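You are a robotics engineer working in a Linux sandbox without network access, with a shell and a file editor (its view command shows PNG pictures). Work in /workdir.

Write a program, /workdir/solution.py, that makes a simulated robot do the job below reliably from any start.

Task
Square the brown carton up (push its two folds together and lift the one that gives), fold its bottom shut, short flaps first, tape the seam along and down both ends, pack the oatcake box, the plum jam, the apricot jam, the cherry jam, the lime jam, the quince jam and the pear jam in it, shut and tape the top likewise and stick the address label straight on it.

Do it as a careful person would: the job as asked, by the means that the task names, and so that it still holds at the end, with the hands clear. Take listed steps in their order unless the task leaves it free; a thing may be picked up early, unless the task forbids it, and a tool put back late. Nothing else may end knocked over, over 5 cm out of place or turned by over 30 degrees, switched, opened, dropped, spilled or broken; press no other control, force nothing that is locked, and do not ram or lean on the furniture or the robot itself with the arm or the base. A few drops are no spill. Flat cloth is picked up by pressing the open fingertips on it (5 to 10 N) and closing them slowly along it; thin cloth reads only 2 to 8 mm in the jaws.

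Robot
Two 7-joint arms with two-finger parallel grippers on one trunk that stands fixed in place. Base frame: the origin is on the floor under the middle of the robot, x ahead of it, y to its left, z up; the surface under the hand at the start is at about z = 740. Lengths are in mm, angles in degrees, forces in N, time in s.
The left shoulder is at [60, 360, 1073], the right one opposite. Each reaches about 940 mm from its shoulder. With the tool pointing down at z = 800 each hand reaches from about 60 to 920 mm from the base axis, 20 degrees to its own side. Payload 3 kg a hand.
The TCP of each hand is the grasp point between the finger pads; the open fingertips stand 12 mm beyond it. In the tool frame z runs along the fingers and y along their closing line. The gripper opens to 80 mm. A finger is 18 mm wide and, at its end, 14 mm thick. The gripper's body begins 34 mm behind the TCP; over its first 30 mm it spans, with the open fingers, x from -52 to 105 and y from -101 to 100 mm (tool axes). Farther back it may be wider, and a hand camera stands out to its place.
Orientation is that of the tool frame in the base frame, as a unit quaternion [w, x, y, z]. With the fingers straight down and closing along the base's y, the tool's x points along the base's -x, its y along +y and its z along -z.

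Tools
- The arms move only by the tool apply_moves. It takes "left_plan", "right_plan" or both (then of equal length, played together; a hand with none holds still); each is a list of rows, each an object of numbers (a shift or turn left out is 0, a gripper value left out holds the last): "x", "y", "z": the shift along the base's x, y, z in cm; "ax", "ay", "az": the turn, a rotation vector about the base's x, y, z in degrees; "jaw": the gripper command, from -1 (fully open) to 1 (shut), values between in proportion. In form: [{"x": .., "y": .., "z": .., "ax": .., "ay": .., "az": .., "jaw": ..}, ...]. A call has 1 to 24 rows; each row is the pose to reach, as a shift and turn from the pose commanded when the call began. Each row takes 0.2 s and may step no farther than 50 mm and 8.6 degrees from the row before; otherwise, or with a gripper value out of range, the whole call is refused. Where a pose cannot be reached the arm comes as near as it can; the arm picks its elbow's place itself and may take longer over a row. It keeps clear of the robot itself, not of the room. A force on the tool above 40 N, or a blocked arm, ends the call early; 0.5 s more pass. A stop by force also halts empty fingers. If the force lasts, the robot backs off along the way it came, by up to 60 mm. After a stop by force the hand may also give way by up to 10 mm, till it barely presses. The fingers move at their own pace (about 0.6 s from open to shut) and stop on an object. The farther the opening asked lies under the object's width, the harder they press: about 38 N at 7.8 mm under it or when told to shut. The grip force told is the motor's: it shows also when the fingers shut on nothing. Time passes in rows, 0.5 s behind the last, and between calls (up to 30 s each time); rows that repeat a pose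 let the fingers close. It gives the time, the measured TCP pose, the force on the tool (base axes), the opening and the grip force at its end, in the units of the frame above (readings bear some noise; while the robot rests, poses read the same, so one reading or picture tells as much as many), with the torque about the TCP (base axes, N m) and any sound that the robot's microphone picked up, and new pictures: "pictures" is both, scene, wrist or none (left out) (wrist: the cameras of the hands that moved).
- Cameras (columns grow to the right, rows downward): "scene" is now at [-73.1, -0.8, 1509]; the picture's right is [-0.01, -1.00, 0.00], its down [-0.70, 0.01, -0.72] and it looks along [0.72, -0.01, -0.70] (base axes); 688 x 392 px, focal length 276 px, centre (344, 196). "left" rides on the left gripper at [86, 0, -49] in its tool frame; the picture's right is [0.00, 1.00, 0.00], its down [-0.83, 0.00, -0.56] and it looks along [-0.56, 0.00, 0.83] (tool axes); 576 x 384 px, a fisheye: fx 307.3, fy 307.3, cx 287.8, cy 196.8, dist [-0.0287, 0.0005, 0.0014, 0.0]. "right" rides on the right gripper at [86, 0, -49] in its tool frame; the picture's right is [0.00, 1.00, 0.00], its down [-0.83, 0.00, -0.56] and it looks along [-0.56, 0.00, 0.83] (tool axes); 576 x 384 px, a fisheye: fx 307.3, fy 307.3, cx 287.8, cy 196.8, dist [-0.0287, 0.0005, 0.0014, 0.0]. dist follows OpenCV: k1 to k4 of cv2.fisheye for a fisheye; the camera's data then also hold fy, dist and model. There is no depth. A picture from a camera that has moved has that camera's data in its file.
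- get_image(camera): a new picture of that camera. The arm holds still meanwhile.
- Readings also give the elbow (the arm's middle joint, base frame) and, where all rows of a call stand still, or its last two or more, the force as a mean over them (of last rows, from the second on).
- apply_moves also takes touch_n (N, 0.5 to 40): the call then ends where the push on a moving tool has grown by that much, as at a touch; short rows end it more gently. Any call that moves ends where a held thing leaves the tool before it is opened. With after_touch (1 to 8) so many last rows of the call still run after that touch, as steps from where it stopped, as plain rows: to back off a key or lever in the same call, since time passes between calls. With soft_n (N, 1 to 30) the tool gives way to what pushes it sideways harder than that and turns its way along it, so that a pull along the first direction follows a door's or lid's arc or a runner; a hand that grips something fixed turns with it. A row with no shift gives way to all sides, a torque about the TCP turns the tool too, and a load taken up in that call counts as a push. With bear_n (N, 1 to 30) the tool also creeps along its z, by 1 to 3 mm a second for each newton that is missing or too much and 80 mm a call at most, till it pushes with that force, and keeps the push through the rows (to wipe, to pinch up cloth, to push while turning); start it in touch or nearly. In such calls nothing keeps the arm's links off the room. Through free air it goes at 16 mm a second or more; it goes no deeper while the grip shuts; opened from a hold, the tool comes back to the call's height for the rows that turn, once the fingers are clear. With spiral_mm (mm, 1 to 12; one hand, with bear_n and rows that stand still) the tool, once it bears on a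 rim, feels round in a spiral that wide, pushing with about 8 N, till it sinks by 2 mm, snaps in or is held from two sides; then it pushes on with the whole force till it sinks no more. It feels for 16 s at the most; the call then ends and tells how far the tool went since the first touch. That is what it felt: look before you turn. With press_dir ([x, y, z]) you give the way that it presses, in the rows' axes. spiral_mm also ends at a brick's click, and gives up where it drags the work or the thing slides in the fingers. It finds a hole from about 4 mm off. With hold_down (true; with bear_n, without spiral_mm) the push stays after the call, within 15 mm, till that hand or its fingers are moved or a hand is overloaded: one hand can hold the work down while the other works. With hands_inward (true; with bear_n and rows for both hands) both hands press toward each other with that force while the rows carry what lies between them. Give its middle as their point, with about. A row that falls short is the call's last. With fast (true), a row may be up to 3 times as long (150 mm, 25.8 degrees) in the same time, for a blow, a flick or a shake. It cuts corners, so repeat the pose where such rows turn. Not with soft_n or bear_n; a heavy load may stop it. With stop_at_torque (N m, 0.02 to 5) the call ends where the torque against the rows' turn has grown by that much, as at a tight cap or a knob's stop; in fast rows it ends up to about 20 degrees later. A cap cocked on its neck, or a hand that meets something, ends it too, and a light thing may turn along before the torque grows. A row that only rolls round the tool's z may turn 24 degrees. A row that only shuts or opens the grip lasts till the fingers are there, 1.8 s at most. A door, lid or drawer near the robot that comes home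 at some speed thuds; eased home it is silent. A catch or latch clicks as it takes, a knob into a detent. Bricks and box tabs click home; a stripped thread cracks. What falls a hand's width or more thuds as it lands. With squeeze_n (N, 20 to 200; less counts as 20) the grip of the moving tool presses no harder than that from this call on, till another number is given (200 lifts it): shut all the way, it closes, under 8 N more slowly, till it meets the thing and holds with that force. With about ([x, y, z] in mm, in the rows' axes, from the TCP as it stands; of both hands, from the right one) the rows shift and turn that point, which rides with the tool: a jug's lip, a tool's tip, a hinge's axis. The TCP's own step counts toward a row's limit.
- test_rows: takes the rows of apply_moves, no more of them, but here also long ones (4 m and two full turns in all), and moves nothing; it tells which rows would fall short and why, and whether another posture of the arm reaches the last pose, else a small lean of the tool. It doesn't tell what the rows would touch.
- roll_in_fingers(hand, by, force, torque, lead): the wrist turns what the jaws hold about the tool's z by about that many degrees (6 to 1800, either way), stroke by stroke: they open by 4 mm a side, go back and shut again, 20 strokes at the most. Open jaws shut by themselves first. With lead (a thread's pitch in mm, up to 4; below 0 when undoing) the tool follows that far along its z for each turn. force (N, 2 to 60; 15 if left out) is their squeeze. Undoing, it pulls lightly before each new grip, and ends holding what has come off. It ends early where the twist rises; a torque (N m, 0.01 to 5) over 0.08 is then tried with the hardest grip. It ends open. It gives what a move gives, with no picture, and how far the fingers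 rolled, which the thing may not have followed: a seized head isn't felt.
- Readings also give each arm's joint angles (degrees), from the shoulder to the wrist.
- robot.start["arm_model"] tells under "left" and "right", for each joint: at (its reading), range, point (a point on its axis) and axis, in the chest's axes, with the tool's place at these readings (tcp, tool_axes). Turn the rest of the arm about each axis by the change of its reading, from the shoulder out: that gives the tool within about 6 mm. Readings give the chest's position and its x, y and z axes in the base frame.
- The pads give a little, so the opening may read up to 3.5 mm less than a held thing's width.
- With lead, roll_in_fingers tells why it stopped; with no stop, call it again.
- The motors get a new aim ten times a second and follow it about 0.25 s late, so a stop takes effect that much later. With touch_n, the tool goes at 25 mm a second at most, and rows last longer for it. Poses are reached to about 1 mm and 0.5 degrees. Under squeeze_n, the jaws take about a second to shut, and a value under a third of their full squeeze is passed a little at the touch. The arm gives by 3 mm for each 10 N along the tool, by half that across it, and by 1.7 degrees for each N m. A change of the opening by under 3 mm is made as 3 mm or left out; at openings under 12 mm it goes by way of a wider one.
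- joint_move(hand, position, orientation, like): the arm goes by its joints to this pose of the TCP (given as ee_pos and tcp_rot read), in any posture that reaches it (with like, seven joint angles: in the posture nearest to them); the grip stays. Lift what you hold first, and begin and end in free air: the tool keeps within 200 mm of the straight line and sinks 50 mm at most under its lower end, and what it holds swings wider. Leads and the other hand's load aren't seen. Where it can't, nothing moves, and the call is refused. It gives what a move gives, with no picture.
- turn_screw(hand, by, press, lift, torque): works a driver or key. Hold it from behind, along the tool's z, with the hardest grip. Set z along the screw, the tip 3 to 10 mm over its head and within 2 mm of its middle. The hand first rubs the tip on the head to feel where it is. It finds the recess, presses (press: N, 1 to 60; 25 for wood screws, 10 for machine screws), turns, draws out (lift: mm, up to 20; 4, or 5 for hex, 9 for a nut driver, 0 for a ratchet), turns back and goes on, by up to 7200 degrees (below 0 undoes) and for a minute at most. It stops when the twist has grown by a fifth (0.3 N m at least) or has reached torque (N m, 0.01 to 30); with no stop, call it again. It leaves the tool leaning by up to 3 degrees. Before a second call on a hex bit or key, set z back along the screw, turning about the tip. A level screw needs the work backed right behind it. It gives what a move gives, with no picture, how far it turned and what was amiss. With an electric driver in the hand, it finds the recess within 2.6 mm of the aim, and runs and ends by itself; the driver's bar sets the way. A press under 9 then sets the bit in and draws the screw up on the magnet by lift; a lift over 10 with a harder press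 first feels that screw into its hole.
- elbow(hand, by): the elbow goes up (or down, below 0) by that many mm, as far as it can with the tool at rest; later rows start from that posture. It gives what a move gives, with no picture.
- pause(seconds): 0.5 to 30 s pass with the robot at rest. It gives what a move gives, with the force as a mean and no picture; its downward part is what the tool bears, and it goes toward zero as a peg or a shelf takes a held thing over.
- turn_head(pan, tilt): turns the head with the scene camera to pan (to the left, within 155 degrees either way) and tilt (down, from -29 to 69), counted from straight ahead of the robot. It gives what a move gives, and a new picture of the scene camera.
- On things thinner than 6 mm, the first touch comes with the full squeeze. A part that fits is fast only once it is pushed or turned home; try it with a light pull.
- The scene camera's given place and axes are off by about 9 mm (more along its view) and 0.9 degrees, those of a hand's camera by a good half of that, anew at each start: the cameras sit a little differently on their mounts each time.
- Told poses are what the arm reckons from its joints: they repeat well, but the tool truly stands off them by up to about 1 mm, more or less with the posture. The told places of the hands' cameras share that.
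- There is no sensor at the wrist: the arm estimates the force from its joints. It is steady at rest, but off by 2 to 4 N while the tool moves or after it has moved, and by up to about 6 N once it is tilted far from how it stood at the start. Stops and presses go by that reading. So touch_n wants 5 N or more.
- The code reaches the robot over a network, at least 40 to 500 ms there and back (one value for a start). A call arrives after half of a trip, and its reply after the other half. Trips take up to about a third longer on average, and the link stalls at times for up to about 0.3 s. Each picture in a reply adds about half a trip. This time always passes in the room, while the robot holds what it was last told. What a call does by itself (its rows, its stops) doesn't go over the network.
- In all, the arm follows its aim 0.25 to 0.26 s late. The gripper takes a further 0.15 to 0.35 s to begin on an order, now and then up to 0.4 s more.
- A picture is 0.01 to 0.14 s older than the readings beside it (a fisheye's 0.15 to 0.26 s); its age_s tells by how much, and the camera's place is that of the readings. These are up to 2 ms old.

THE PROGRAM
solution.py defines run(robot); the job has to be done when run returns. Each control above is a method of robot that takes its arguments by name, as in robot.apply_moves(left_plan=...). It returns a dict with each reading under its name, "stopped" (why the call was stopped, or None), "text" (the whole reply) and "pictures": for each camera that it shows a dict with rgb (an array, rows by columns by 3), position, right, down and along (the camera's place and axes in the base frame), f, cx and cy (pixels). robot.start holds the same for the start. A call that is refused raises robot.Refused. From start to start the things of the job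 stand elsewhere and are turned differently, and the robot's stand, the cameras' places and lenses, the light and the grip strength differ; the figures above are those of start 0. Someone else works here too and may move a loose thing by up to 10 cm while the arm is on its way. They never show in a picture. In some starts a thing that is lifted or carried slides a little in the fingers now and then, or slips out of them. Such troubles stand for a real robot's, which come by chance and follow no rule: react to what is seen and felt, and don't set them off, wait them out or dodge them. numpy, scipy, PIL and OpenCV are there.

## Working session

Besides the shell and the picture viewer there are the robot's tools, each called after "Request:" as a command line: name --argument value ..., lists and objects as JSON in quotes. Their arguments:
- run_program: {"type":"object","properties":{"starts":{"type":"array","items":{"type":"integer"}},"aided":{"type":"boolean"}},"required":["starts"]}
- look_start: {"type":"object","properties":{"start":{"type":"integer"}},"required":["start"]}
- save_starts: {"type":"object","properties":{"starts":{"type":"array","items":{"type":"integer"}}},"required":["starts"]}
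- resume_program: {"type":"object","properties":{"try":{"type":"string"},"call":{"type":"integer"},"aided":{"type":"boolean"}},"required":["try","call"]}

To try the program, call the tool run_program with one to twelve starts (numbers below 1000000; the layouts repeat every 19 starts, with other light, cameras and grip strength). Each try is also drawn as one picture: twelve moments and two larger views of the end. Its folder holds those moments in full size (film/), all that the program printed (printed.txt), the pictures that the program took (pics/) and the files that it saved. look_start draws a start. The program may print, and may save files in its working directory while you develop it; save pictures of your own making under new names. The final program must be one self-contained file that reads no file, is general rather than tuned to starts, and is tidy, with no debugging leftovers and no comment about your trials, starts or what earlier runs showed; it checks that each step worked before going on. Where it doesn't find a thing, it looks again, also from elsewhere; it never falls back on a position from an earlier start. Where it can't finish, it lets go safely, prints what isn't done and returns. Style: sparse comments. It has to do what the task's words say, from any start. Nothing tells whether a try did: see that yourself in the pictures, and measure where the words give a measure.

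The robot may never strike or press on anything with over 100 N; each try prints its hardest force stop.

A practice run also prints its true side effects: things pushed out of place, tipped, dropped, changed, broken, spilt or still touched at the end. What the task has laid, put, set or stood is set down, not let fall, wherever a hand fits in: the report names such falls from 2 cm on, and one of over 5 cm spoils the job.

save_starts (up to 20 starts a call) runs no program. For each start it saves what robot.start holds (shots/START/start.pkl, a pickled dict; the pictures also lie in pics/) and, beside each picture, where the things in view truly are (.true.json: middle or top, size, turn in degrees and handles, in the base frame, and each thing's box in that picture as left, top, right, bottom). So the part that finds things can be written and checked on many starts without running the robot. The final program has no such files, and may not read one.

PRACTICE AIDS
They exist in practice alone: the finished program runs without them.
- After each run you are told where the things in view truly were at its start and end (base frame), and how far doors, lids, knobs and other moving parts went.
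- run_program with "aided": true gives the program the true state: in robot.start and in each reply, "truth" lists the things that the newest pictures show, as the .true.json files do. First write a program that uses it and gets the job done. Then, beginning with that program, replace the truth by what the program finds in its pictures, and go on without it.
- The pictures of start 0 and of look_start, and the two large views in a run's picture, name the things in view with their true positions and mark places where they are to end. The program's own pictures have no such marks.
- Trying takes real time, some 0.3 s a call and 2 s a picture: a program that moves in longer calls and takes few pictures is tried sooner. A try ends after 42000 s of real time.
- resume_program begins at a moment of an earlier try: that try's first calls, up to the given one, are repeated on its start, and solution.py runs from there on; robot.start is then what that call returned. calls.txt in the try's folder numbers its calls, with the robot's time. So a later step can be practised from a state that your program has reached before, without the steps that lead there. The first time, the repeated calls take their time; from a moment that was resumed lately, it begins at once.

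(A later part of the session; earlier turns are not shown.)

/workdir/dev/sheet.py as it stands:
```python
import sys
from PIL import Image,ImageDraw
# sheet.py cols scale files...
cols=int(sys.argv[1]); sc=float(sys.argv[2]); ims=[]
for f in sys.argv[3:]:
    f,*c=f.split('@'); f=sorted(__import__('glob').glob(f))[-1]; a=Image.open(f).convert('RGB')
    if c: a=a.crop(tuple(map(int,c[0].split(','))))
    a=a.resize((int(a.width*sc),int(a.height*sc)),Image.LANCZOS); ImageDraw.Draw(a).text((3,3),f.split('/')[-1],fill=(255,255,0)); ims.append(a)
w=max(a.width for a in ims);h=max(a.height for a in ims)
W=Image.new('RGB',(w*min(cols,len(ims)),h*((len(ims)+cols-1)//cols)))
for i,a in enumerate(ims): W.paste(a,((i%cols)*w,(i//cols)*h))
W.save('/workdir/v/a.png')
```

Request:
run_program --starts '[81,100]' --aided true

```text
start 81: the program ran to its end; ended at 2071 s after 894 calls; force stops 1, the hardest at 47 N; side effects: parcel label is still touched; picture: runs/137_start81/film.png
truly, at the start (base frame, mm): oatcake box middle [323.0, 628.0, 770.0], turned 107.0 degrees; brown carton inside top [558.0, 540.0, 828.0], turned -50.0 degrees; plum jam middle [411.0, 362.0, 772.0], turned -14.0 degrees; apricot jam middle [291.0, 507.0, 772.0], turned 135.0 degrees; cherry jam middle [255.0, 766.0, 772.0], turned 53.0 degrees; lime jam middle [709.0, 136.0, 772.0], turned 39.0 degrees; quince jam middle [807.0, 29.0, 772.0], turned 22.0 degrees; pear jam middle [735.0, 278.0, 772.0], turned -35.0 degrees; address label middle [444.0, 736.0, 815.0], turned -50.0 degrees; brown carton left bottom flap middle [500.0, 538.0, 749.0], turned to 0.0 degrees (shut 90.0, open 0.0); brown carton front bottom flap middle [520.0, 508.0, 742.0], turned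 to 0.0 degrees (shut 90.0, open 0.0); brown carton right bottom flap middle [654.0, 353.0, 745.0], turned to -0.0 degrees (shut 90.0, open 0.0); brown carton back bottom flap middle [629.0, 378.0, 752.0], turned to 0.0 degrees (shut 90.0, open 0.0); brown carton left wall middle [570.0, 595.0, 749.0], turned to 2.0 degrees (shut 90.0, open 0.0); brown carton back wall middle [701.0, 438.0, 752.0], turned to 178.0 degrees (shut 90.0, open 0.0); label feeder middle [464.0, 753.0, 777.0], turned -50.0 degrees
truly, at the end (base frame, mm): brown carton middle [519.0, 254.0, 792.0], turned 128.0 degrees; address label middle [406.0, 704.0, 927.0], turned -50.0 degrees; brown carton left top flap middle [636.0, 245.0, 839.0], turned to 89.9 degrees (shut 90.0, open 0.0); brown carton left wall middle [662.0, 211.0, 792.0], turned to 89.8 degrees (shut 90.0, open 0.0); label feeder middle [464.0, 753.0, 777.0], turned -50.0 degrees; brown carton front top flap middle [553.0, 280.0, 843.0], turned to 90.2 degrees (shut 90.0, open 0.0); brown carton back top flap middle [622.0, 334.0, 843.0], turned to 90.2 degrees (shut 90.0, open 0.0); brown carton back wall middle [656.0, 361.0, 792.0], turned to 90.2 degrees (shut 90.0, open 0.0); blue tape gun middle [914.0, 97.0, 769.0], turned 33.0 degrees; carton leaflet middle [814.0, 709.0, 873.0], turned -45.0 degrees
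truly, parts that move: brown carton left bottom flap turns from 90 (shut) to 0 (open) degrees: 0 at the start, 0 to 100.8 on the way, 89.7 at the end; brown carton front bottom flap turns from 90 (shut) to 0 (open) degrees: 0 at the start, 0 to 90 on the way, 90 at the end; brown carton right bottom flap turns from 90 (shut) to 0 (open) degrees: -0 at the start, -0 to 101.5 on the way, 89.7 at the end; brown carton back bottom flap turns from 90 (shut) to 0 (open) degrees: 0 at the start, 0 to 90 on the way, 90 at the end; brown carton left wall turns from 90 (shut) to 0 (open) degrees: 2 at the start, 2 to 134.9 on the way, 89.8 at the end; brown carton back wall turns from 90 (shut) to 0 (open) degrees: 178 at the start, 45.1 to 178 on the way, 90.2 at the end; brown carton left top flap turns from 90 (shut) to 0 (open) degrees: 0 at the start, -112.7 to 100.8 on the way, 89.9 at the end; brown carton front top flap turns from 90 (shut) to 0 (open) degrees: 0 at the start, -41 to 90.3 on the way, 90.2 at the end
FAIL 12 sticking the label on 891 stick_label:1988>lay_label:1972>begin:1721>travel:2230>travel:795>set_out:809>draw_back:820>travel:2230>travel:795>set_out:811>require:36 NoWay('no safe way for the arm')

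start 100: the program ran to its end; ended at 702 s after 342 calls; force stops 0; side effects: parcel gun is still touched; picture: runs/137_start100/film.png
truly, at the start (base frame, mm): oatcake box middle [323.0, 628.0, 770.0], turned 107.0 degrees; brown carton inside top [558.0, 540.0, 828.0], turned -50.0 degrees; plum jam middle [411.0, 362.0, 772.0], turned -14.0 degrees; apricot jam middle [291.0, 507.0, 772.0], turned 135.0 degrees; cherry jam middle [255.0, 766.0, 772.0], turned 53.0 degrees; lime jam middle [709.0, 136.0, 772.0], turned 39.0 degrees; quince jam middle [807.0, 29.0, 772.0], turned 22.0 degrees; pear jam middle [735.0, 278.0, 772.0], turned -35.0 degrees; address label middle [444.0, 736.0, 815.0], turned -50.0 degrees; brown carton left bottom flap middle [500.0, 538.0, 749.0], turned to 0.0 degrees (shut 90.0, open 0.0); brown carton front bottom flap middle [520.0, 508.0, 742.0], turned to 0.0 degrees (shut 90.0, open 0.0); label feeder middle [464.0, 753.0, 777.0], turned -50.0 degrees; brown carton left wall middle [570.0, 595.0, 749.0], turned to 2.0 degrees (shut 90.0, open 0.0); brown carton left top flap middle [639.0, 653.0, 749.0], turned to 0.0 degrees (shut 90.0, open 0.0); brown carton right bottom flap middle [654.0, 353.0, 745.0], turned to -0.0 degrees (shut 90.0, open 0.0); brown carton front top flap middle [664.0, 628.0, 742.0], turned to 0.0 degrees (shut 90.0, open 0.0)
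truly, at the end (base frame, mm): brown carton middle [691.0, 269.0, 877.0], turned 131.0 degrees; oatcake box middle [323.0, 628.0, 770.0], turned 107.0 degrees; brown carton inside top [625.0, 211.0, 919.0], turned 131.0 degrees; plum jam middle [374.0, 525.0, 772.0], turned 60.0 degrees; address label middle [444.0, 736.0, 815.0], turned -50.0 degrees; blue tape gun middle [525.0, -177.0, 1064.0], turned 0.0 degrees; brown carton front bottom flap middle [668.0, 248.0, 958.0], turned to 42.4 degrees (shut 90.0, open 0.0); brown carton right bottom flap middle [573.0, 270.0, 924.0], turned to 86.6 degrees (shut 90.0, open 0.0); brown carton back bottom flap middle [581.0, 172.0, 955.0], turned to 42.4 degrees (shut 90.0, open 0.0); brown carton right wall middle [545.0, 303.0, 875.0], turned to 89.9 degrees (shut 90.0, open 0.0); brown carton left bottom flap middle [677.0, 152.0, 923.0], turned to 86.6 degrees (shut 90.0, open 0.0); brown carton back wall middle [561.0, 154.0, 872.0], turned to 90.1 degrees (shut 90.0, open 0.0); brown carton left wall middle [706.0, 120.0, 874.0], turned to 89.9 degrees (shut 90.0, open 0.0); brown carton front top flap middle [693.0, 271.0, 783.0], turned to 0.5 degrees (shut 90.0, open 0.0); brown carton right top flap middle [547.0, 305.0, 785.0], turned to -0.7 degrees (shut 90.0, open 0.0); brown carton back top flap middle [562.0, 156.0, 778.0], turned to -0.2 degrees (shut 90.0, open 0.0)
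truly, parts that move: brown carton left bottom flap turns from 90 (shut) to 0 (open) degrees: 0 at the start, 0 to 100.7 on the way, 86.6 at the end; brown carton front bottom flap turns from 90 (shut) to 0 (open) degrees: 0 at the start, 0 to 87.8 on the way, 42.4 at the end; brown carton left wall turns from 90 (shut) to 0 (open) degrees: 2 at the start, 2 to 134.8 on the way, 89.9 at the end; brown carton left top flap turns from 90 (shut) to 0 (open) degrees: 0 at the start, 0 to 0.6 on the way, 0.6 at the end; brown carton right bottom flap turns from 90 (shut) to 0 (open) degrees: -0 at the start, -0 to 101.7 on the way, 86.6 at the end; brown carton front top flap turns from 90 (shut) to 0 (open) degrees: 0 at the start, -0.4 to 0.5 on the way, 0.5 at the end; brown carton back bottom flap turns from 90 (shut) to 0 (open) degrees: 0 at the start, 0 to 87.6 on the way, 42.4 at the end; brown carton right wall turns from 90 (shut) to 0 (open) degrees: 2 at the start, 2 to 134.8 on the way, 89.9 at the end
FAIL 6 taping the bottom 335 <lambda>:2011>tape:2116>tape:1839>run_tape:1873>handle:1548>get_ready:1864>travel:2230>travel:795>set_out:811>require:36 NoWay('no safe way for the arm')
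```

```bash
cd /workdir; python3 dev/lg.py 137_start81 | grep -v refind | cut -c1-220; echo; python3 dev/lg.py 137_start100 | grep -v refind | cut -c1-220
```

```text
0 STEP 0 looking round wall 0
20 THINGS [('oatca', 324, 629, 107), ('label', 445, 737, 40), ('tape ', 934, 256, 35), ('flat ', 648, 501, 39), ('quinc', 807, 30, 0), ('cherr', 256, 767, 0), ('plum ', 412, 362, 0), ('apric', 292, 508, 0), ('pear ', 735
20 STEP 1 bringing the tape gun near wall 31
25 REFIND tape gun True  moved 1.5 err [3.2 0.  0.1]
42 REFIND lime jam True  moved 2.7 err [ 2.3 -2.7  0. ]
57 REFIND quince jam True  moved 4.3 err [ 4.  -1.6  0. ]
71 REFIND pear jam True  moved 97.5 err [-0.6  0.7  0. ]
71 REFIND lime jam False  moved 0.0 err [ 1.6 -1.6  0. ]
75 REFIND pear jam True  moved 2.5 err [0.9 2.7 0. ]
88 REFIND lime jam False  moved 0.0 err [ 1.6 -1.6  0. ]
93 REFIND tape gun True  moved 1.2 err [ 4.3 -0.3  0.4]
105 STEP 2 turning the flat carton wall 250
126 REFIND lime jam False  moved 0.0 err [ 1.6 -1.6  0. ]
142 CARTON lying 2 guess (603.8, 243.7, 39.4) [0] got (611.4, 250.9, 39.3) [4] 0.82 true (610.5, 253.0, 39.4) [2] [2.0]
162 CARTON lying 2 guess (603.8, 243.7, 81.3) [0] got (613.5, 235.6, 94.1) [4] 0.78 true (499.7, 104.4, 4.6) [2] [2.0]
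180 CARTON lying 2 guess (603.8, 243.7, 136.1) [0] got (604.5, 243.8, 158.5) [4] 0.82 true (604.5, 242.5, -200.7) [2] [2.0]
196 CARTON lying 2 guess (603.8, 243.7, 183.7) [0] got (607.6, 246.0, 197.7) [4] 0.83 true (608.0, 244.0, -161.6) [2] [2.0]
196 STEP 3 squaring the carton wall 492
218 CARTON lying 2 guess (591.3, 321.1, 188.8) [85] got (593.2, 327.3, 189.1) [82] 0.68 true (593.5, 326.5, -171.3) [81] [81.1]
218 STEP 4 standing it bottom up wall 574
223 MARGIN left 8 <lambda>>tumble>begin
231 STEP 5 shutting the bottom wall 630
235 CARTON bottom 2 guess (568.5, 280.7, 20.5) [0, 0, 0, 0] got (570.3, 283.0, 19.9) [0, 0, 0, 0] 0.75 true (570.0, 281.0, -159.3) [0, 0, 0, 0] [90.2]
243 CARTON bottom 2 guess (570.3, 283.0, 19.9) [50, 50, 0, 0] got (570.7, 284.4, 20.8) [50, 48, 0, 0] 0.72 true (570.0, 283.0, -159.3) [51, 52, 0, 0] [88.8]
257 CARTON bottom 2 guess (570.7, 284.4, 20.8) [85, 85, 33, 33] got (573.0, 283.6, 18.9) [84, 84, 33, 34] 0.78 true (572.5, 283.0, -161.0) [86, 86, 32, 32] [89.9]
266 CARTON bottom 2 guess (573.0, 283.6, 18.9) [87, 87, 44, 44] got (572.9, 283.9, 18.9) [87, 86, 44, 44] 0.79 true (572.5, 283.5, -161.1) [87, 87, 44, 44] [89.9]
266 STEP 6 taping the bottom wall 749
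287 CARTON bottom 2 guess (568.5, 280.7, 41.5) [87, 87, 44, 44] got (582.5, 292.0, 41.0) [84, 86, 42, 44] 0.71 true (582.0, 291.0, -139.0) [87, 87, 43, 43] [89.9]
305 CARTON bottom 2 guess (568.5, 280.7, 41.5) [87, 87, 44, 44] got (584.8, 293.6, 41.1) [84, 84, 42, 42] 0.71 true (583.5, 293.5, -138.7) [87, 87, 43, 43] [89.9]
321 CARTON bottom 2 guess (628.8, 213.7, 41.5) [87, 87, 44, 44] got (645.0, 226.9, 41.1) [84, 86, 43, 44] 0.7 true (644.5, 225.5, -138.7) [87, 87, 43, 43] [89.9]
325 MARGIN right 5 align>tumble>begin
339 CARTON bottom 2 guess (628.8, 213.7, 41.5) [87, 87, 44, 44] got (633.3, 215.9, 40.2) [86, 86, 44, 44] 0.73 true (633.0, 215.0, -139.0) [87, 87, 43, 43] [89.9]
366 MARGIN right 7 run_tape>handle>get_ready
424 CARTON bottom 2 guess (633.3, 215.9, 40.2) [90, 90, 90, 90] got (636.3, 211.9, 43.3) [94, 126, 90, 90] 0.71 true (635.5, 211.0, -136.8) [90, 90, 90, 90] [89.9]
426 MARGIN right 10 align>tumble>begin
438 CARTON bottom 2 guess (568.5, 280.7, 20.5) [90, 90, 90, 90] got (559.5, 277.3, 20.9) [90, 90, 86, 86] 0.74 true (559.5, 276.0, -159.1) [90, 90, 90, 90] [89.8]
438 STEP 7 turning it over wall 1354
450 STEP 8 spreading the top flaps wall 1405
455 CARTON top 2 guess (568.5, 280.7, 20.5) [0, 0, 0, 0] got (567.1, 281.4, 20.4) [0, 2, 0, 0] 0.72 true (567.5, 281.0, -159.6) [0, 0, 0, 0] [89.9]
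463 CARTON top 2 guess (567.1, 281.4, 20.4) [-58, -58, 0, 0] got (565.2, 281.1, 20.4) [-58, -58, -2, 0] 0.69 true (566.5, 280.5, -159.6) [-59, -59, 0, 0] [89.9]
471 CARTON top 2 guess (565.2, 281.1, 20.4) [-58, -58, -18, -18] got (564.3, 282.4, 17.2) [-58, -58, -16, -18] 0.67 true (564.5, 281.5, -163.1) [-59, -58, -18, -17] [89.9]
471 STEP 9 packing wall 1450
555 MARGIN left 6 <lambda>>stow>put
594 MARGIN left 5 <lambda>>stow>put
601 STEP 10 shutting the top wall 1816
605 CARTON top 2 guess (564.3, 282.4, 17.2) [-58, -58, -18, -18] got (565.7, 282.9, 17.0) [-58, -58, -18, -16] 0.62 true (565.5, 281.5, -163.1) [-59, -58, -18, -17] [89.8]
614 CARTON top 2 guess (565.7, 282.9, 17.0) [50, 50, -18, -16] got (565.3, 282.7, 16.5) [44, 40, -18, -16] 0.69 true (565.5, 281.5, -163.1) [43, 48, -18, -17] [89.8]
621 shut:1819>perform:1735>play:249 row 2 (left hand): passed its limit at 47 N 
629 CARTON top 2 guess (565.3, 282.7, 16.5) [85, 85, 33, 33] got (565.3, 282.7, 13.3) [84, 84, 33, 36] 0.79 true (565.5, 282.0, -166.4) [86, 86, 34, 32] [89.8]
638 CARTON top 2 guess (565.3, 282.7, 13.3) [87, 87, 44, 44] got (565.3, 282.7, 14.0) [84, 87, 44, 46] 0.81 true (565.5, 282.0, -166.4) [87, 87, 44, 44] [89.8]
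638 STEP 11 taping the top wall 1950
642 REFIND tape gun True  moved 1.6 err [ 2.7 -0.7 -0.6]
661 CARTON top 2 guess (568.5, 280.7, 41.5) [87, 87, 44, 44] got (606.8, 309.9, 38.9) [88, 84, 44, 44] 0.72 true (606.0, 309.5, -140.8) [87, 87, 43, 43] [89.8]
681 CARTON top 2 guess (568.5, 280.7, 41.5) [87, 87, 44, 44] got (603.9, 303.3, 38.3) [86, 134, 44, 44] 0.73 true (602.5, 304.0, -141.2) [87, 87, 43, 43] [89.9]
697 CARTON top 2 guess (628.8, 213.7, 41.5) [87, 87, 44, 44] got (636.8, 218.8, 40.6) [86, 84, 44, 44] 0.73 true (636.5, 218.5, -139.3) [87, 87, 43, 43] [89.9]
724 MARGIN right 1 run_tape>handle>get_ready
780 CARTON top 2 guess (636.8, 218.8, 40.6) [90, 90, 90, 90] got (636.6, 219.1, 41.1) [96, 90, 90, 84] 0.8 true (636.5, 218.5, -139.3) [90, 90, 90, 90] [89.9]
807 MARGIN right -1 run_tape>handle>get_ready
864 CARTON top 2 guess (636.6, 219.1, 41.1) [90, 90, 90, 90] got (637.1, 219.1, 40.8) [90, 88, 84, 90] 0.79 true (636.5, 218.5, -139.3) [90, 90, 90, 90] [89.8]
878 CARTON top 2 guess (584.9, 308.5, 38.5) [90, 90, 90, 90] got (587.8, 308.3, 38.2) [90, 90, 84, 86] 0.8 true (587.5, 307.5, -142.3) [90, 90, 90, 90] [89.8]
878 STEP 12 sticking the label on wall 2952
879 REFUSED joint_move it found no way there; nothing moved [372. 677. 905.] [ 56.  30. -90. 154. 139.  27. -27.]
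884 REFIND label True  moved 2.3 err [ 2.4  2.5 -0.3]
890 REFIND label False  moved 0.0 err [51.4  1.8 -0.3]
891 FAIL stick_label:1988>lay_label:1972>begin:1721>travel:2230>travel:795>set_out:809>draw_back:820>travel:2230>travel:795>set_out:811>require:36 NoWay('no safe way for the arm')

0 STEP 0 looking round wall 0
20 THINGS [('oatca', 321, 629, 107), ('label', 443, 737, 40), ('tape ', 931, 254, 35), ('flat ', 645, 501, 39), ('cherr', 254, 767, 0), ('quinc', 805, 28, 0), ('plum ', 409, 362, 0), ('apric', 289, 508, 0), ('lime ', 708
20 STEP 1 bringing the tape gun near wall 30
42 REFIND lime jam False  moved 0.0 err [-70.5  45.5   0. ]
46 FALLEN lime jam False (708, 134, 0) true [792.0, 139.0, 772.0] scores [0.78, 0.32]
46 REFIND lime jam True  moved 82.6 err [-0.5  1.8  0. ]
78 REFIND lime jam False  moved 0.0 err [-0.8  1.4  0. ]
78 REFIND quince jam False  moved 0.0 err [-1.7  1.7  0. ]
95 REFIND tape gun True  moved 2.8 err [ 0.2  2.6 -0.6]
95 STEP 2 turning the flat carton wall 210
126 REFIND lime jam False  moved 0.0 err [-0.8  1.4  0. ]
126 REFIND quince jam False  moved 0.0 err [-1.7  1.7  0. ]
142 CARTON lying 2 guess (601.1, 243.1, 39.3) [0] got (604.6, 247.0, 39.3) [4] 0.81 true (606.0, 249.0, 39.9) [2] [2.0]
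162 CARTON lying 2 guess (601.1, 243.1, 81.3) [0] got (610.6, 234.7, 91.5) [2] 0.76 true (493.7, 111.1, 1.7) [2] [2.0]
180 CARTON lying 2 guess (601.1, 243.1, 133.5) [0] got (597.8, 246.6, 153.7) [4] 0.81 true (599.5, 245.5, -205.4) [2] [2.0]
196 CARTON lying 2 guess (601.1, 243.1, 181.9) [0] got (603.6, 246.0, 197.7) [4] 0.83 true (606.0, 245.0, -161.6) [2] [2.0]
196 STEP 3 squaring the carton wall 477
219 CARTON lying 2 guess (587.2, 321.0, 188.9) [85] got (587.8, 327.0, 188.9) [80] 0.68 true (589.0, 327.0, -171.0) [80] [79.7]
219 STEP 4 standing it bottom up wall 555
224 MARGIN left 8 <lambda>>tumble>begin
232 STEP 5 shutting the bottom wall 608
236 CARTON bottom 2 guess (565.9, 280.1, 20.6) [0, 0, 0, 0] got (567.2, 280.9, 20.0) [0, 2, 0, -2] 0.75 true (567.5, 280.5, -159.6) [0, 0, 0, 0] [89.7]
244 CARTON bottom 2 guess (567.2, 280.9, 20.0) [50, 50, 0, -2] got (566.3, 280.9, 20.5) [50, 46, 0, 0] 0.72 true (568.0, 281.0, -159.3) [49, 51, 0, 0] [89.1]
250 shut:1819>perform:1735>play:249 row 14 (right hand): the held thing left the tool
258 CARTON bottom 2 guess (566.3, 280.9, 20.5) [85, 85, 33, 33] got (564.0, 280.5, 16.1) [82, 84, 24, 24] 0.77 true (565.0, 280.5, -163.3) [84, 84, 26, 24] [90.0]
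267 CARTON bottom 2 guess (564.0, 280.5, 16.1) [87, 87, 44, 44] got (564.0, 280.4, 17.4) [87, 84, 44, 44] 0.78 true (565.0, 281.5, -162.8) [87, 87, 43, 43] [89.8]
267 STEP 6 taping the bottom wall 723
271 REFIND tape gun True  moved 0.1 err [ 0.3  2.6 -0.6]
288 CARTON bottom 2 guess (565.9, 280.1, 41.6) [87, 87, 44, 44] got (569.9, 283.3, 41.2) [87, 87, 44, 44] 0.72 true (571.5, 283.0, -138.5) [87, 87, 42, 42] [89.9]
306 CARTON bottom 2 guess (626.3, 213.2, 41.6) [87, 87, 44, 44] got (624.3, 212.6, 41.2) [85, 87, 46, 42] 0.71 true (625.5, 211.5, -138.7) [87, 87, 42, 42] [89.9]
332 REFUSED joint_move it found no way there; nothing moved [ 676.   97. 1260.] [ -27.   49.   83.   92. -100.   22. -125.]
332 REFUSED joint_move it found no way there; nothing moved [ 676.   97. 1260.] [ -27.   45.   79.   92.  -96.   19. -125.]
332 REFUSED joint_move it found no way there; nothing moved [ 676.   97. 1260.] [ -25.   42.   76.   92.  -94.   16. -124.]
332 REFUSED joint_move it found no way there; nothing moved [ 676.   97. 1260.] [ -24.   40.   73.   92.  -91.   14. -124.]
332 REFUSED joint_move it found no way there; nothing moved [ 676.   97. 1260.] [ -28.   60.   92.   93. -107.   31. -129.]
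335 FAIL <lambda>:2011>tape:2116>tape:1839>run_tape:1873>handle:1548>get_ready:1864>travel:2230>travel:795>set_out:811>require:36 NoWay('no safe way for the arm')
```

```bash
cd /workdir; python3 dev/lg.py 137_start81 872 894 | cut -c1-260; echo; python3 dev/lg.py 137_start100 320 342 | cut -c1-260; sed -n 268,309p src/p6_job.py
```

```text
872 apply align:1832>tumble:1801>play:249 l[490 420 816]F[0 1 0]w72 r[673 192 815]F[-1 0 2]w72 
873 apply align:1832>tumble:1802>play:249 l[473 441 965]F[-2 0 -2]w72 r[689 171 966]F[0 0 0]w72 
874 apply travel:2230>travel:797>play:249 l[450 473 999]F[1 0 -2]w80 r[681 116 1000]F[0 1 -2]w80 
875 apply travel:2230>travel:797>play:249 l[429 504 1030]F[2 0 -3]w80 r[673 67 1030]F[-2 0 2]w80 
876 pause inspect:1400>look:1296>rest:269 l[428 504 1030]F[2 0 -3]w80 r[673 67 1030]F[-2 0 2]w80 
877 get_i align:1833>inspect:1400>look:1297  
878 get_i align:1833>inspect:1400>look:1297  
878 CARTON top 2 guess (584.9, 308.5, 38.5) [90, 90, 90, 90] got (587.8, 308.3, 38.2) [90, 90, 84, 86] 0.8 true (587.5, 307.5, -142.3) [90, 90, 90, 90] [89.8]
878 STEP 12 sticking the label on wall 2952
879 apply set_out:807>change_posture:837>play:249 l[428 504 1030]F[2 0 -3]w80 r[673 67 1030]F[-2 0 2]w80 
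879 REFUSED joint_move it found no way there; nothing moved [372. 677. 905.] [ 56.  30. -90. 154. 139.  27. -27.]
880 joint set_out:807>change_posture:841>reposture:307 l[372 677 905]F[1 0 -2]w80 r[673 67 1030]F[-1 0 1]w80 
881 apply travel:2230>travel:797>play:249 l[372 676 904]F[1 -1 -2]w56 r[673 67 1030]F[-1 0 1]w80 
882 apply stick_label:1986>peel_label:1953>play:249 l[379 682 844]F[-1 0 -3]w26 r[673 66 1030]F[0 0 1]w80 
883 pause peel_label:1954>look:1296>rest:269 l[380 683 844]F[0 0 -4]w26 r[673 67 1030]F[0 0 2]w80 
884 get_i stick_label:1986>peel_label:1954>look:1297  
884 REFIND label True  moved 2.3 err [ 2.4  2.5 -0.3]
885 apply stick_label:1986>peel_label:1959>play:249 l[414 714 836]F[-1 1 -2]w26 r[673 67 1030]F[1 0 1]w80 
886 apply peel_label:1960>grip:283>play:249 l[413 714 836]F[0 2 1]w0 r[673 67 1030]F[1 0 2]w80 
887 apply stick_label:1986>peel_label:1962>play:249 l[406 708 845]F[0 2 -2]w0 r[673 67 1030]F[1 0 2]w80 
888 apply stick_label:1986>peel_label:1963>play:249 l[383 689 965]F[0 0 -3]w0 r[673 67 1030]F[0 1 1]w80 
889 pause peel_label:1964>look:1296>rest:269 l[383 689 965]F[0 0 -2]w0 r[673 67 1030]F[0 1 1]w80 
890 get_i stick_label:1986>peel_label:1964>look:1297  
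890 REFIND label False  moved 0.0 err [51.4  1.8 -0.3]
891 apply travel:2230>travel:797>play:249 l[383 688 966]F[-2 0 -2]w0 r[656 149 989]F[0 2 0]w30 
891 FAIL stick_label:1988>lay_label:1972>begin:1721>travel:2230>travel:795>set_out:809>draw_back:820>travel:2230>travel:795>set_out:811>require:36 NoWay('no safe way for the arm')
892 get_i   
893 get_i   

320 apply let_go:1502>shift:279>play:249 l[460 400 1098]F[0 -1 -1]w80 r[735 -39 798]F[0 1 -4]w36 
321 apply let_go:1503>shift:279>play:249 l[460 400 1098]F[1 1 -2]w80 r[734 -39 861]F[1 0 -2]w36 
322 apply travel:2230>travel:797>play:249 l[459 401 1099]F[0 -1 0]w80 r[803 6 814]F[0 1 -2]w56 
323 apply pick:1452>glide:827>play:249 l[460 400 1098]F[1 0 0]w80 r[802 5 846]F[0 1 -2]w56 
324 pause pick:1453>look:1296>rest:269 l[460 400 1098]F[1 0 0]w80 r[802 5 846]F[-1 1 -1]w56 
325 get_i pick:2051>pick:1453>look:1297  
325 refind tape gun True  moved 1.2 err [-0.8  0.1 -0.3]
326 apply pick:1460>take:1467>play:249 l[460 400 1098]F[2 0 0]w80 r[802 4 799]F[0 0 -1]w56 
327 apply take:1468>feel:289>play:249 l[460 400 1098]F[2 0 0]w80 r[803 4 770]F[-1 -1 0]w56 
328 apply take:1468>grip:283>play:249 l[460 400 1098]F[2 0 0]w80 r[802 4 770]F[-1 -2 1]w22 
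329 apply take:1477>shift:279>play:249 l[460 400 1098]F[2 0 0]w80 r[802 4 857]F[-1 0 -6]w22 
330 apply travel:2230>travel:797>play:249 l[564 364 1091]F[2 1 -1]w0 r[802 4 857]F[-1 0 -8]w22 
331 apply travel:2230>travel:797>play:249 l[655 332 1085]F[3 1 -3]w0 r[802 4 857]F[0 0 -8]w22 
332 apply set_out:807>change_posture:837>play:249 l[655 332 1085]F[3 1 -2]w0 r[801 3 1156]F[-1 0 -5]w22 
332 REFUSED joint_move it found no way there; nothing moved [ 676.   97. 1260.] [ -27.   49.   83.   92. -100.   22. -125.]
332 REFUSED joint_move it found no way there; nothing moved [ 676.   97. 1260.] [ -27.   45.   79.   92.  -96.   19. -125.]
332 REFUSED joint_move it found no way there; nothing moved [ 676.   97. 1260.] [ -25.   42.   76.   92.  -94.   16. -124.]
332 REFUSED joint_move it found no way there; nothing moved [ 676.   97. 1260.] [ -24.   40.   73.   92.  -91.   14. -124.]
332 REFUSED joint_move it found no way there; nothing moved [ 676.   97. 1260.] [ -28.   60.   92.   93. -107.   31. -129.]
333 apply set_out:807>change_posture:837>play:249 l[655 332 1085]F[3 1 -2]w0 r[801 3 1156]F[-1 0 -5]w22 
334 joint set_out:807>change_posture:841>reposture:307 l[655 332 1085]F[4 1 -2]w0 r[484 -195 1080]F[-2 0 -7]w22 
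335 apply travel:2230>travel:797>play:249 l[655 332 1085]F[3 1 -2]w0 r[483 -194 1080]F[0 0 -6]w22 
335 FAIL <lambda>:2011>tape:2116>tape:1839>run_tape:1873>handle:1548>get_ready:1864>travel:2230>travel:795>set_out:811>require:36 NoWay('no safe way for the arm')
336 get_i   
337 get_i   
            return False
        bot.things.remove(thing)
        closing = grasp[1][:, 1]
        grasp = grasp[0], turn(np.degrees(np.cross(closing, unit(closing * (1, 1, 0))))) @ grasp[1], grasp[2]
        self.held[hand] = thing, grasp
        bot.load[hand] = (thing.corners() - grasp[0]) @ grasp[1]
        bot.shift({hand: UP * lift}, step=16)
        return True

    def put(self, hand, frame, pose, way, play, clear, blind):
        """Lowers what a hand holds by some offsets from a pose till it stands, and lets go. Tells if there was room."""
        bot = self.bot
        over = offset(pose[:2], *way[0][:2], clear)
        try:
            bot.travel({hand: [over, pose[:2], over]}, frame)
        except NoWay:
            return False
        if blind:
            bot.play({hand: [offset(over, 0, 0, -blind)]}, frame, step=12, rest=1)
        bot.feel(hand, frame.points(pose[0] + way), 14 if self.held[hand][0] is self.gun else 7)
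        if bot.pose(hand)[0][2] > pose[0][2] + 18:
            bot.play({hand: [over]}, frame, step=20)
            return False
        self.let_go(hand, play, clear)
        return True

    def let_go(self, hand, play, clear):
        bot = self.bot
        bot.grip(hand, min(80, bot.width(hand) + play))
        del self.held[hand]
        bot.load[hand] = np.zeros((0, 3))
        bot.shift({hand: UP * 30}, step=12)
        bot.shift({hand: UP * (clear - 25)})

    def put_on_table(self, hand, *zones):
        """Stands what a hand holds outside the first zone that leaves a place, else where it came from.
        Tells if it has moved."""
        thing, grasp = self.held[hand]
        home = thing.frame
        for places in chain(*(self.free_places(hand, thing, zone) for zone in zones), [[home]]):
            places = [f.moved(0, 0, yaw) for f in places for yaw in TURNS[thing.kind]]
            while choice := self.choose(hand, [(f, (*grasp[:2], self.bot.width(hand) + 18)) for f in places], thing):
```

```bash
cd /workdir; python3 dev/lg.py 137_start81 615 626 | cut -c1-260; echo; python3 dev/lg.py 137_start81 643 697 | cut -c1-200;  python3 dev/sheet.py 2 1 runs/137_start81/p779_left.png runs/137_start81/p780_right.png runs/137_start81/p863_left.png runs/137_start81/p864_right.png
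```

```text
615 apply travel:2230>travel:797>play:249 l[466 474 1035]F[1 2 -2]w80 r[668 99 1035]F[1 1 1]w80 
616 apply travel:2230>travel:797>play:249 l[442 427 1035]F[-1 2 -2]w80 r[690 138 1035]F[-3 0 0]w80 
617 apply shut:1819>perform:1735>play:249 l[443 422 897]F[0 1 -2]w80 r[688 144 897]F[-1 -2 1]w80 
618 apply shut:1819>perform:1735>play:249 l[461 359 859]F[-1 0 12]w79 r[669 207 859]F[-2 2 10]w80 
619 apply shut:1819>perform:1735>play:249 l[489 368 875]F[-13 0 28]w48 r[643 198 877]F[7 3 17]w49 
620 apply shut:1819>perform:1735>play:249 l[496 370 861]F[-7 0 24]w18 r[636 196 863]F[1 2 19]w17 
621 apply shut:1819>perform:1735>play:249 l[495 370 863]F[-2 0 7]w23 r[638 197 866]F[1 -1 10]w24 row 2 (left hand): passed its limit at 47 N 
622 apply back_out:1728>shift:279>play:249 l[493 380 886]F[1 1 -2]w29 r[640 186 887]F[-2 -1 2]w30 
623 apply back_out:1728>shift:279>play:249 l[488 399 901]F[0 0 -3]w29 r[645 167 902]F[-2 0 -1]w30 
624 apply back_out:1728>shift:279>play:249 l[488 399 1001]F[1 0 -1]w29 r[646 167 1002]F[1 -1 1]w30 
625 apply travel:2230>travel:797>play:249 l[491 463 1015]F[0 -2 -2]w80 r[639 84 1018]F[0 0 0]w80 
626 apply travel:2230>travel:797>play:249 l[496 524 1028]F[2 0 -1]w80 r[635 42 1026]F[1 3 3]w80 

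643 apply set_out:807>change_posture:832>play:249 l[662 313 1000]F[2 0 -3]w80 r[485 -194 1080]F[0 0 4]w80 
644 apply set_out:807>change_posture:832>play:249 l[519 447 979]F[0 1 -4]w80 r[485 -194 1080]F[0 2 2]w80 
645 apply set_out:807>change_posture:837>play:249 l[519 446 1060]F[-1 0 -2]w72 r[485 -194 1080]F[-1 2 1]w80 
646 joint set_out:807>change_posture:841>reposture:307 l[519 446 1060]F[0 2 -1]w72 r[485 -194 1080]F[-2 1 1]w80 
647 apply travel:2230>travel:797>play:249 l[520 447 965]F[0 2 -1]w72 r[601 116 966]F[0 -2 1]w72 
648 apply align:1832>tumble:1785>play:249 l[520 444 895]F[2 1 -1]w72 r[601 120 895]F[-1 0 -1]w72 
649 apply align:1832>tumble:1786>play:249 l[523 432 815]F[0 -1 1]w72 r[598 132 815]F[0 -1 2]w72 
650 apply align:1832>tumble:1787>play:249 l[526 416 815]F[-2 13 -2]w72 r[597 146 816]F[1 -14 0]w72 
651 apply align:1832>tumble:1788>play:249 l[527 416 815]F[-3 18 -2]w72 r[598 147 816]F[2 -18 -1]w72 
652 apply align:1832>tumble:1798>play:249 l[475 378 822]F[-8 8 -1]w72 r[657 173 825]F[6 -9 0]w72 
653 apply align:1832>tumble:1801>play:249 l[468 388 815]F[1 1 0]w72 r[662 168 816]F[-2 1 0]w72 
654 apply align:1832>tumble:1802>play:249 l[451 406 965]F[0 1 1]w72 r[680 147 966]F[-2 0 3]w72 
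655 apply set_out:807>change_posture:832>play:249 l[451 398 1022]F[1 1 -2]w72 r[680 147 966]F[-3 1 2]w72 
656 apply set_out:807>change_posture:832>play:249 l[403 469 1029]F[0 1 -1]w72 r[680 147 966]F[-1 0 1]w72 
657 apply travel:2230>travel:797>play:249 l[403 468 1029]F[0 1 0]w80 r[680 101 1000]F[1 0 -1]w80 
658 apply travel:2230>travel:797>play:249 l[403 468 1029]F[0 1 0]w80 r[680 57 1030]F[1 -1 1]w80 
659 pause inspect:1400>look:1296>rest:269 l[403 468 1029]F[0 1 0]w80 r[680 57 1030]F[2 -1 1]w80 
660 get_i align:1833>inspect:1400>look:1297  
661 get_i align:1833>inspect:1400>look:1297  
661 CARTON top 2 guess (568.5, 280.7, 41.5) [87, 87, 44, 44] got (606.8, 309.9, 38.9) [88, 84, 44, 44] 0.72 true (606.0, 309.5, -140.8) [87, 87, 43, 43] [89.8]
662 apply set_out:807>change_posture:832>play:249 l[403 468 1029]F[1 0 -1]w80 r[679 141 985]F[0 -1 0]w80 
663 apply set_out:807>change_posture:832>play:249 l[403 468 1029]F[0 1 -2]w80 r[710 174 966]F[-3 0 2]w80 
664 apply set_out:807>change_posture:837>play:249 l[403 468 1029]F[-1 1 -2]w80 r[710 175 1046]F[-1 -3 1]w72 
665 joint set_out:807>change_posture:841>reposture:307 l[403 468 1029]F[-1 1 -2]w80 r[710 174 1046]F[-1 0 1]w72 
666 apply travel:2230>travel:797>play:249 l[453 452 995]F[1 0 -1]w72 r[709 175 966]F[0 -1 3]w72 
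667 apply travel:2230>travel:797>play:249 l[496 439 966]F[-1 2 0]w72 r[709 175 966]F[-2 -1 2]w72 
668 apply align:1832>tumble:1785>play:249 l[498 437 896]F[0 2 0]w72 r[707 177 896]F[0 -2 1]w72 
669 apply align:1832>tumble:1786>play:249 l[506 427 816]F[-1 1 0]w72 r[700 187 816]F[-3 -1 2]w72 
670 apply align:1832>tumble:1787>play:249 l[516 415 816]F[-7 11 -2]w72 r[691 198 818]F[6 -8 3]w72 
671 apply align:1832>tumble:1788>play:249 l[516 414 816]F[-11 15 -2]w72 r[691 198 818]F[9 -12 2]w72 
672 apply align:1832>tumble:1798>play:249 l[474 379 822]F[-10 13 -3]w72 r[658 172 826]F[8 -12 1]w72 
673 apply align:1832>tumble:1801>play:249 l[467 387 817]F[1 -2 -3]w72 r[661 167 816]F[-1 -2 3]w72 
674 apply align:1832>tumble:1802>play:249 l[450 406 966]F[-1 1 -3]w72 r[679 148 966]F[-2 -1 2]w72 
675 apply set_out:807>change_posture:832>play:249 l[458 402 1030]F[0 0 0]w72 r[679 148 966]F[-2 -2 3]w72 
676 apply set_out:807>change_posture:832>play:249 l[403 468 1030]F[1 -2 -2]w72 r[679 148 966]F[-2 -1 2]w72 
677 apply travel:2230>travel:797>play:249 l[403 468 1030]F[1 -2 -2]w80 r[680 101 1000]F[2 2 1]w80 
678 apply travel:2230>travel:797>play:249 l[403 468 1030]F[-1 -2 -2]w80 r[680 58 1031]F[1 1 1]w80 
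679 pause inspect:1400>look:1296>rest:269 l[403 468 1030]F[-1 -2 -2]w80 r[680 58 1031]F[0 1 1]w80 
680 get_i align:1833>inspect:1400>look:1297  
681 get_i align:1833>inspect:1400>look:1297  
681 CARTON top 2 guess (568.5, 280.7, 41.5) [87, 87, 44, 44] got (603.9, 303.3, 38.3) [86, 134, 44, 44] 0.73 true (602.5, 304.0, -141.2) [87, 87, 43, 43] [89.9]
682 apply travel:2230>travel:797>play:249 l[452 449 995]F[0 1 -2]w72 r[692 115 997]F[0 0 2]w72 
683 apply travel:2230>travel:797>play:249 l[495 434 966]F[1 1 -3]w72 r[705 167 966]F[1 -2 1]w72 
684 apply align:1832>tumble:1785>play:249 l[497 432 896]F[1 0 0]w72 r[702 170 896]F[-2 -1 1]w72 
685 apply align:1832>tumble:1786>play:249 l[504 422 816]F[0 -1 0]w72 r[696 179 815]F[0 -1 0]w72 
686 apply align:1832>tumble:1787>play:249 l[514 410 816]F[-7 10 0]w72 r[686 191 816]F[5 -7 1]w72 
687 apply align:1832>tumble:1788>play:249 l[514 409 815]F[-10 12 0]w72 r[687 191 817]F[8 -10 0]w72 
688 apply align:1832>tumble:1798>play:249 l[534 314 823]F[-11 15 -2]w72 r[717 106 825]F[8 -11 2]w72 
689 apply align:1832>tumble:1801>play:249 l[527 320 816]F[0 0 -2]w72 r[722 100 816]F[-2 1 2]w72 
690 apply align:1832>tumble:1802>play:249 l[510 340 966]F[0 0 -1]w72 r[739 81 965]F[-1 -1 0]w72 
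691 apply set_out:807>change_posture:832>play:249 l[510 340 966]F[0 1 -1]w72 r[695 72 944]F[0 0 1]w72 
692 apply set_out:807>change_posture:832>play:249 l[511 340 966]F[0 1 -1]w72 r[708 -10 1030]F[3 1 0]w72 
693 apply travel:2230>travel:797>play:249 l[485 372 999]F[1 -1 -1]w80 r[708 -10 1030]F[0 -1 0]w80 
694 apply travel:2230>travel:797>play:249 l[463 401 1030]F[3 -1 -1]w80 r[708 -10 1030]F[-1 0 1]w80 
695 pause inspect:1400>look:1296>rest:269 l[463 401 1030]F[3 -2 -2]w80 r[708 -10 1030]F[0 0 1]w80 
696 get_i align:1833>inspect:1400>look:1297  
697 get_i align:1833>inspect:1400>look:1297  
697 CARTON top 2 guess (628.8, 213.7, 41.5) [87, 87, 44, 44] got (636.8, 218.8, 40.6) [86, 84, 44, 44] 0.73 true (636.5, 218.5, -139.3) [87, 87, 43, 43] [89.9]
```

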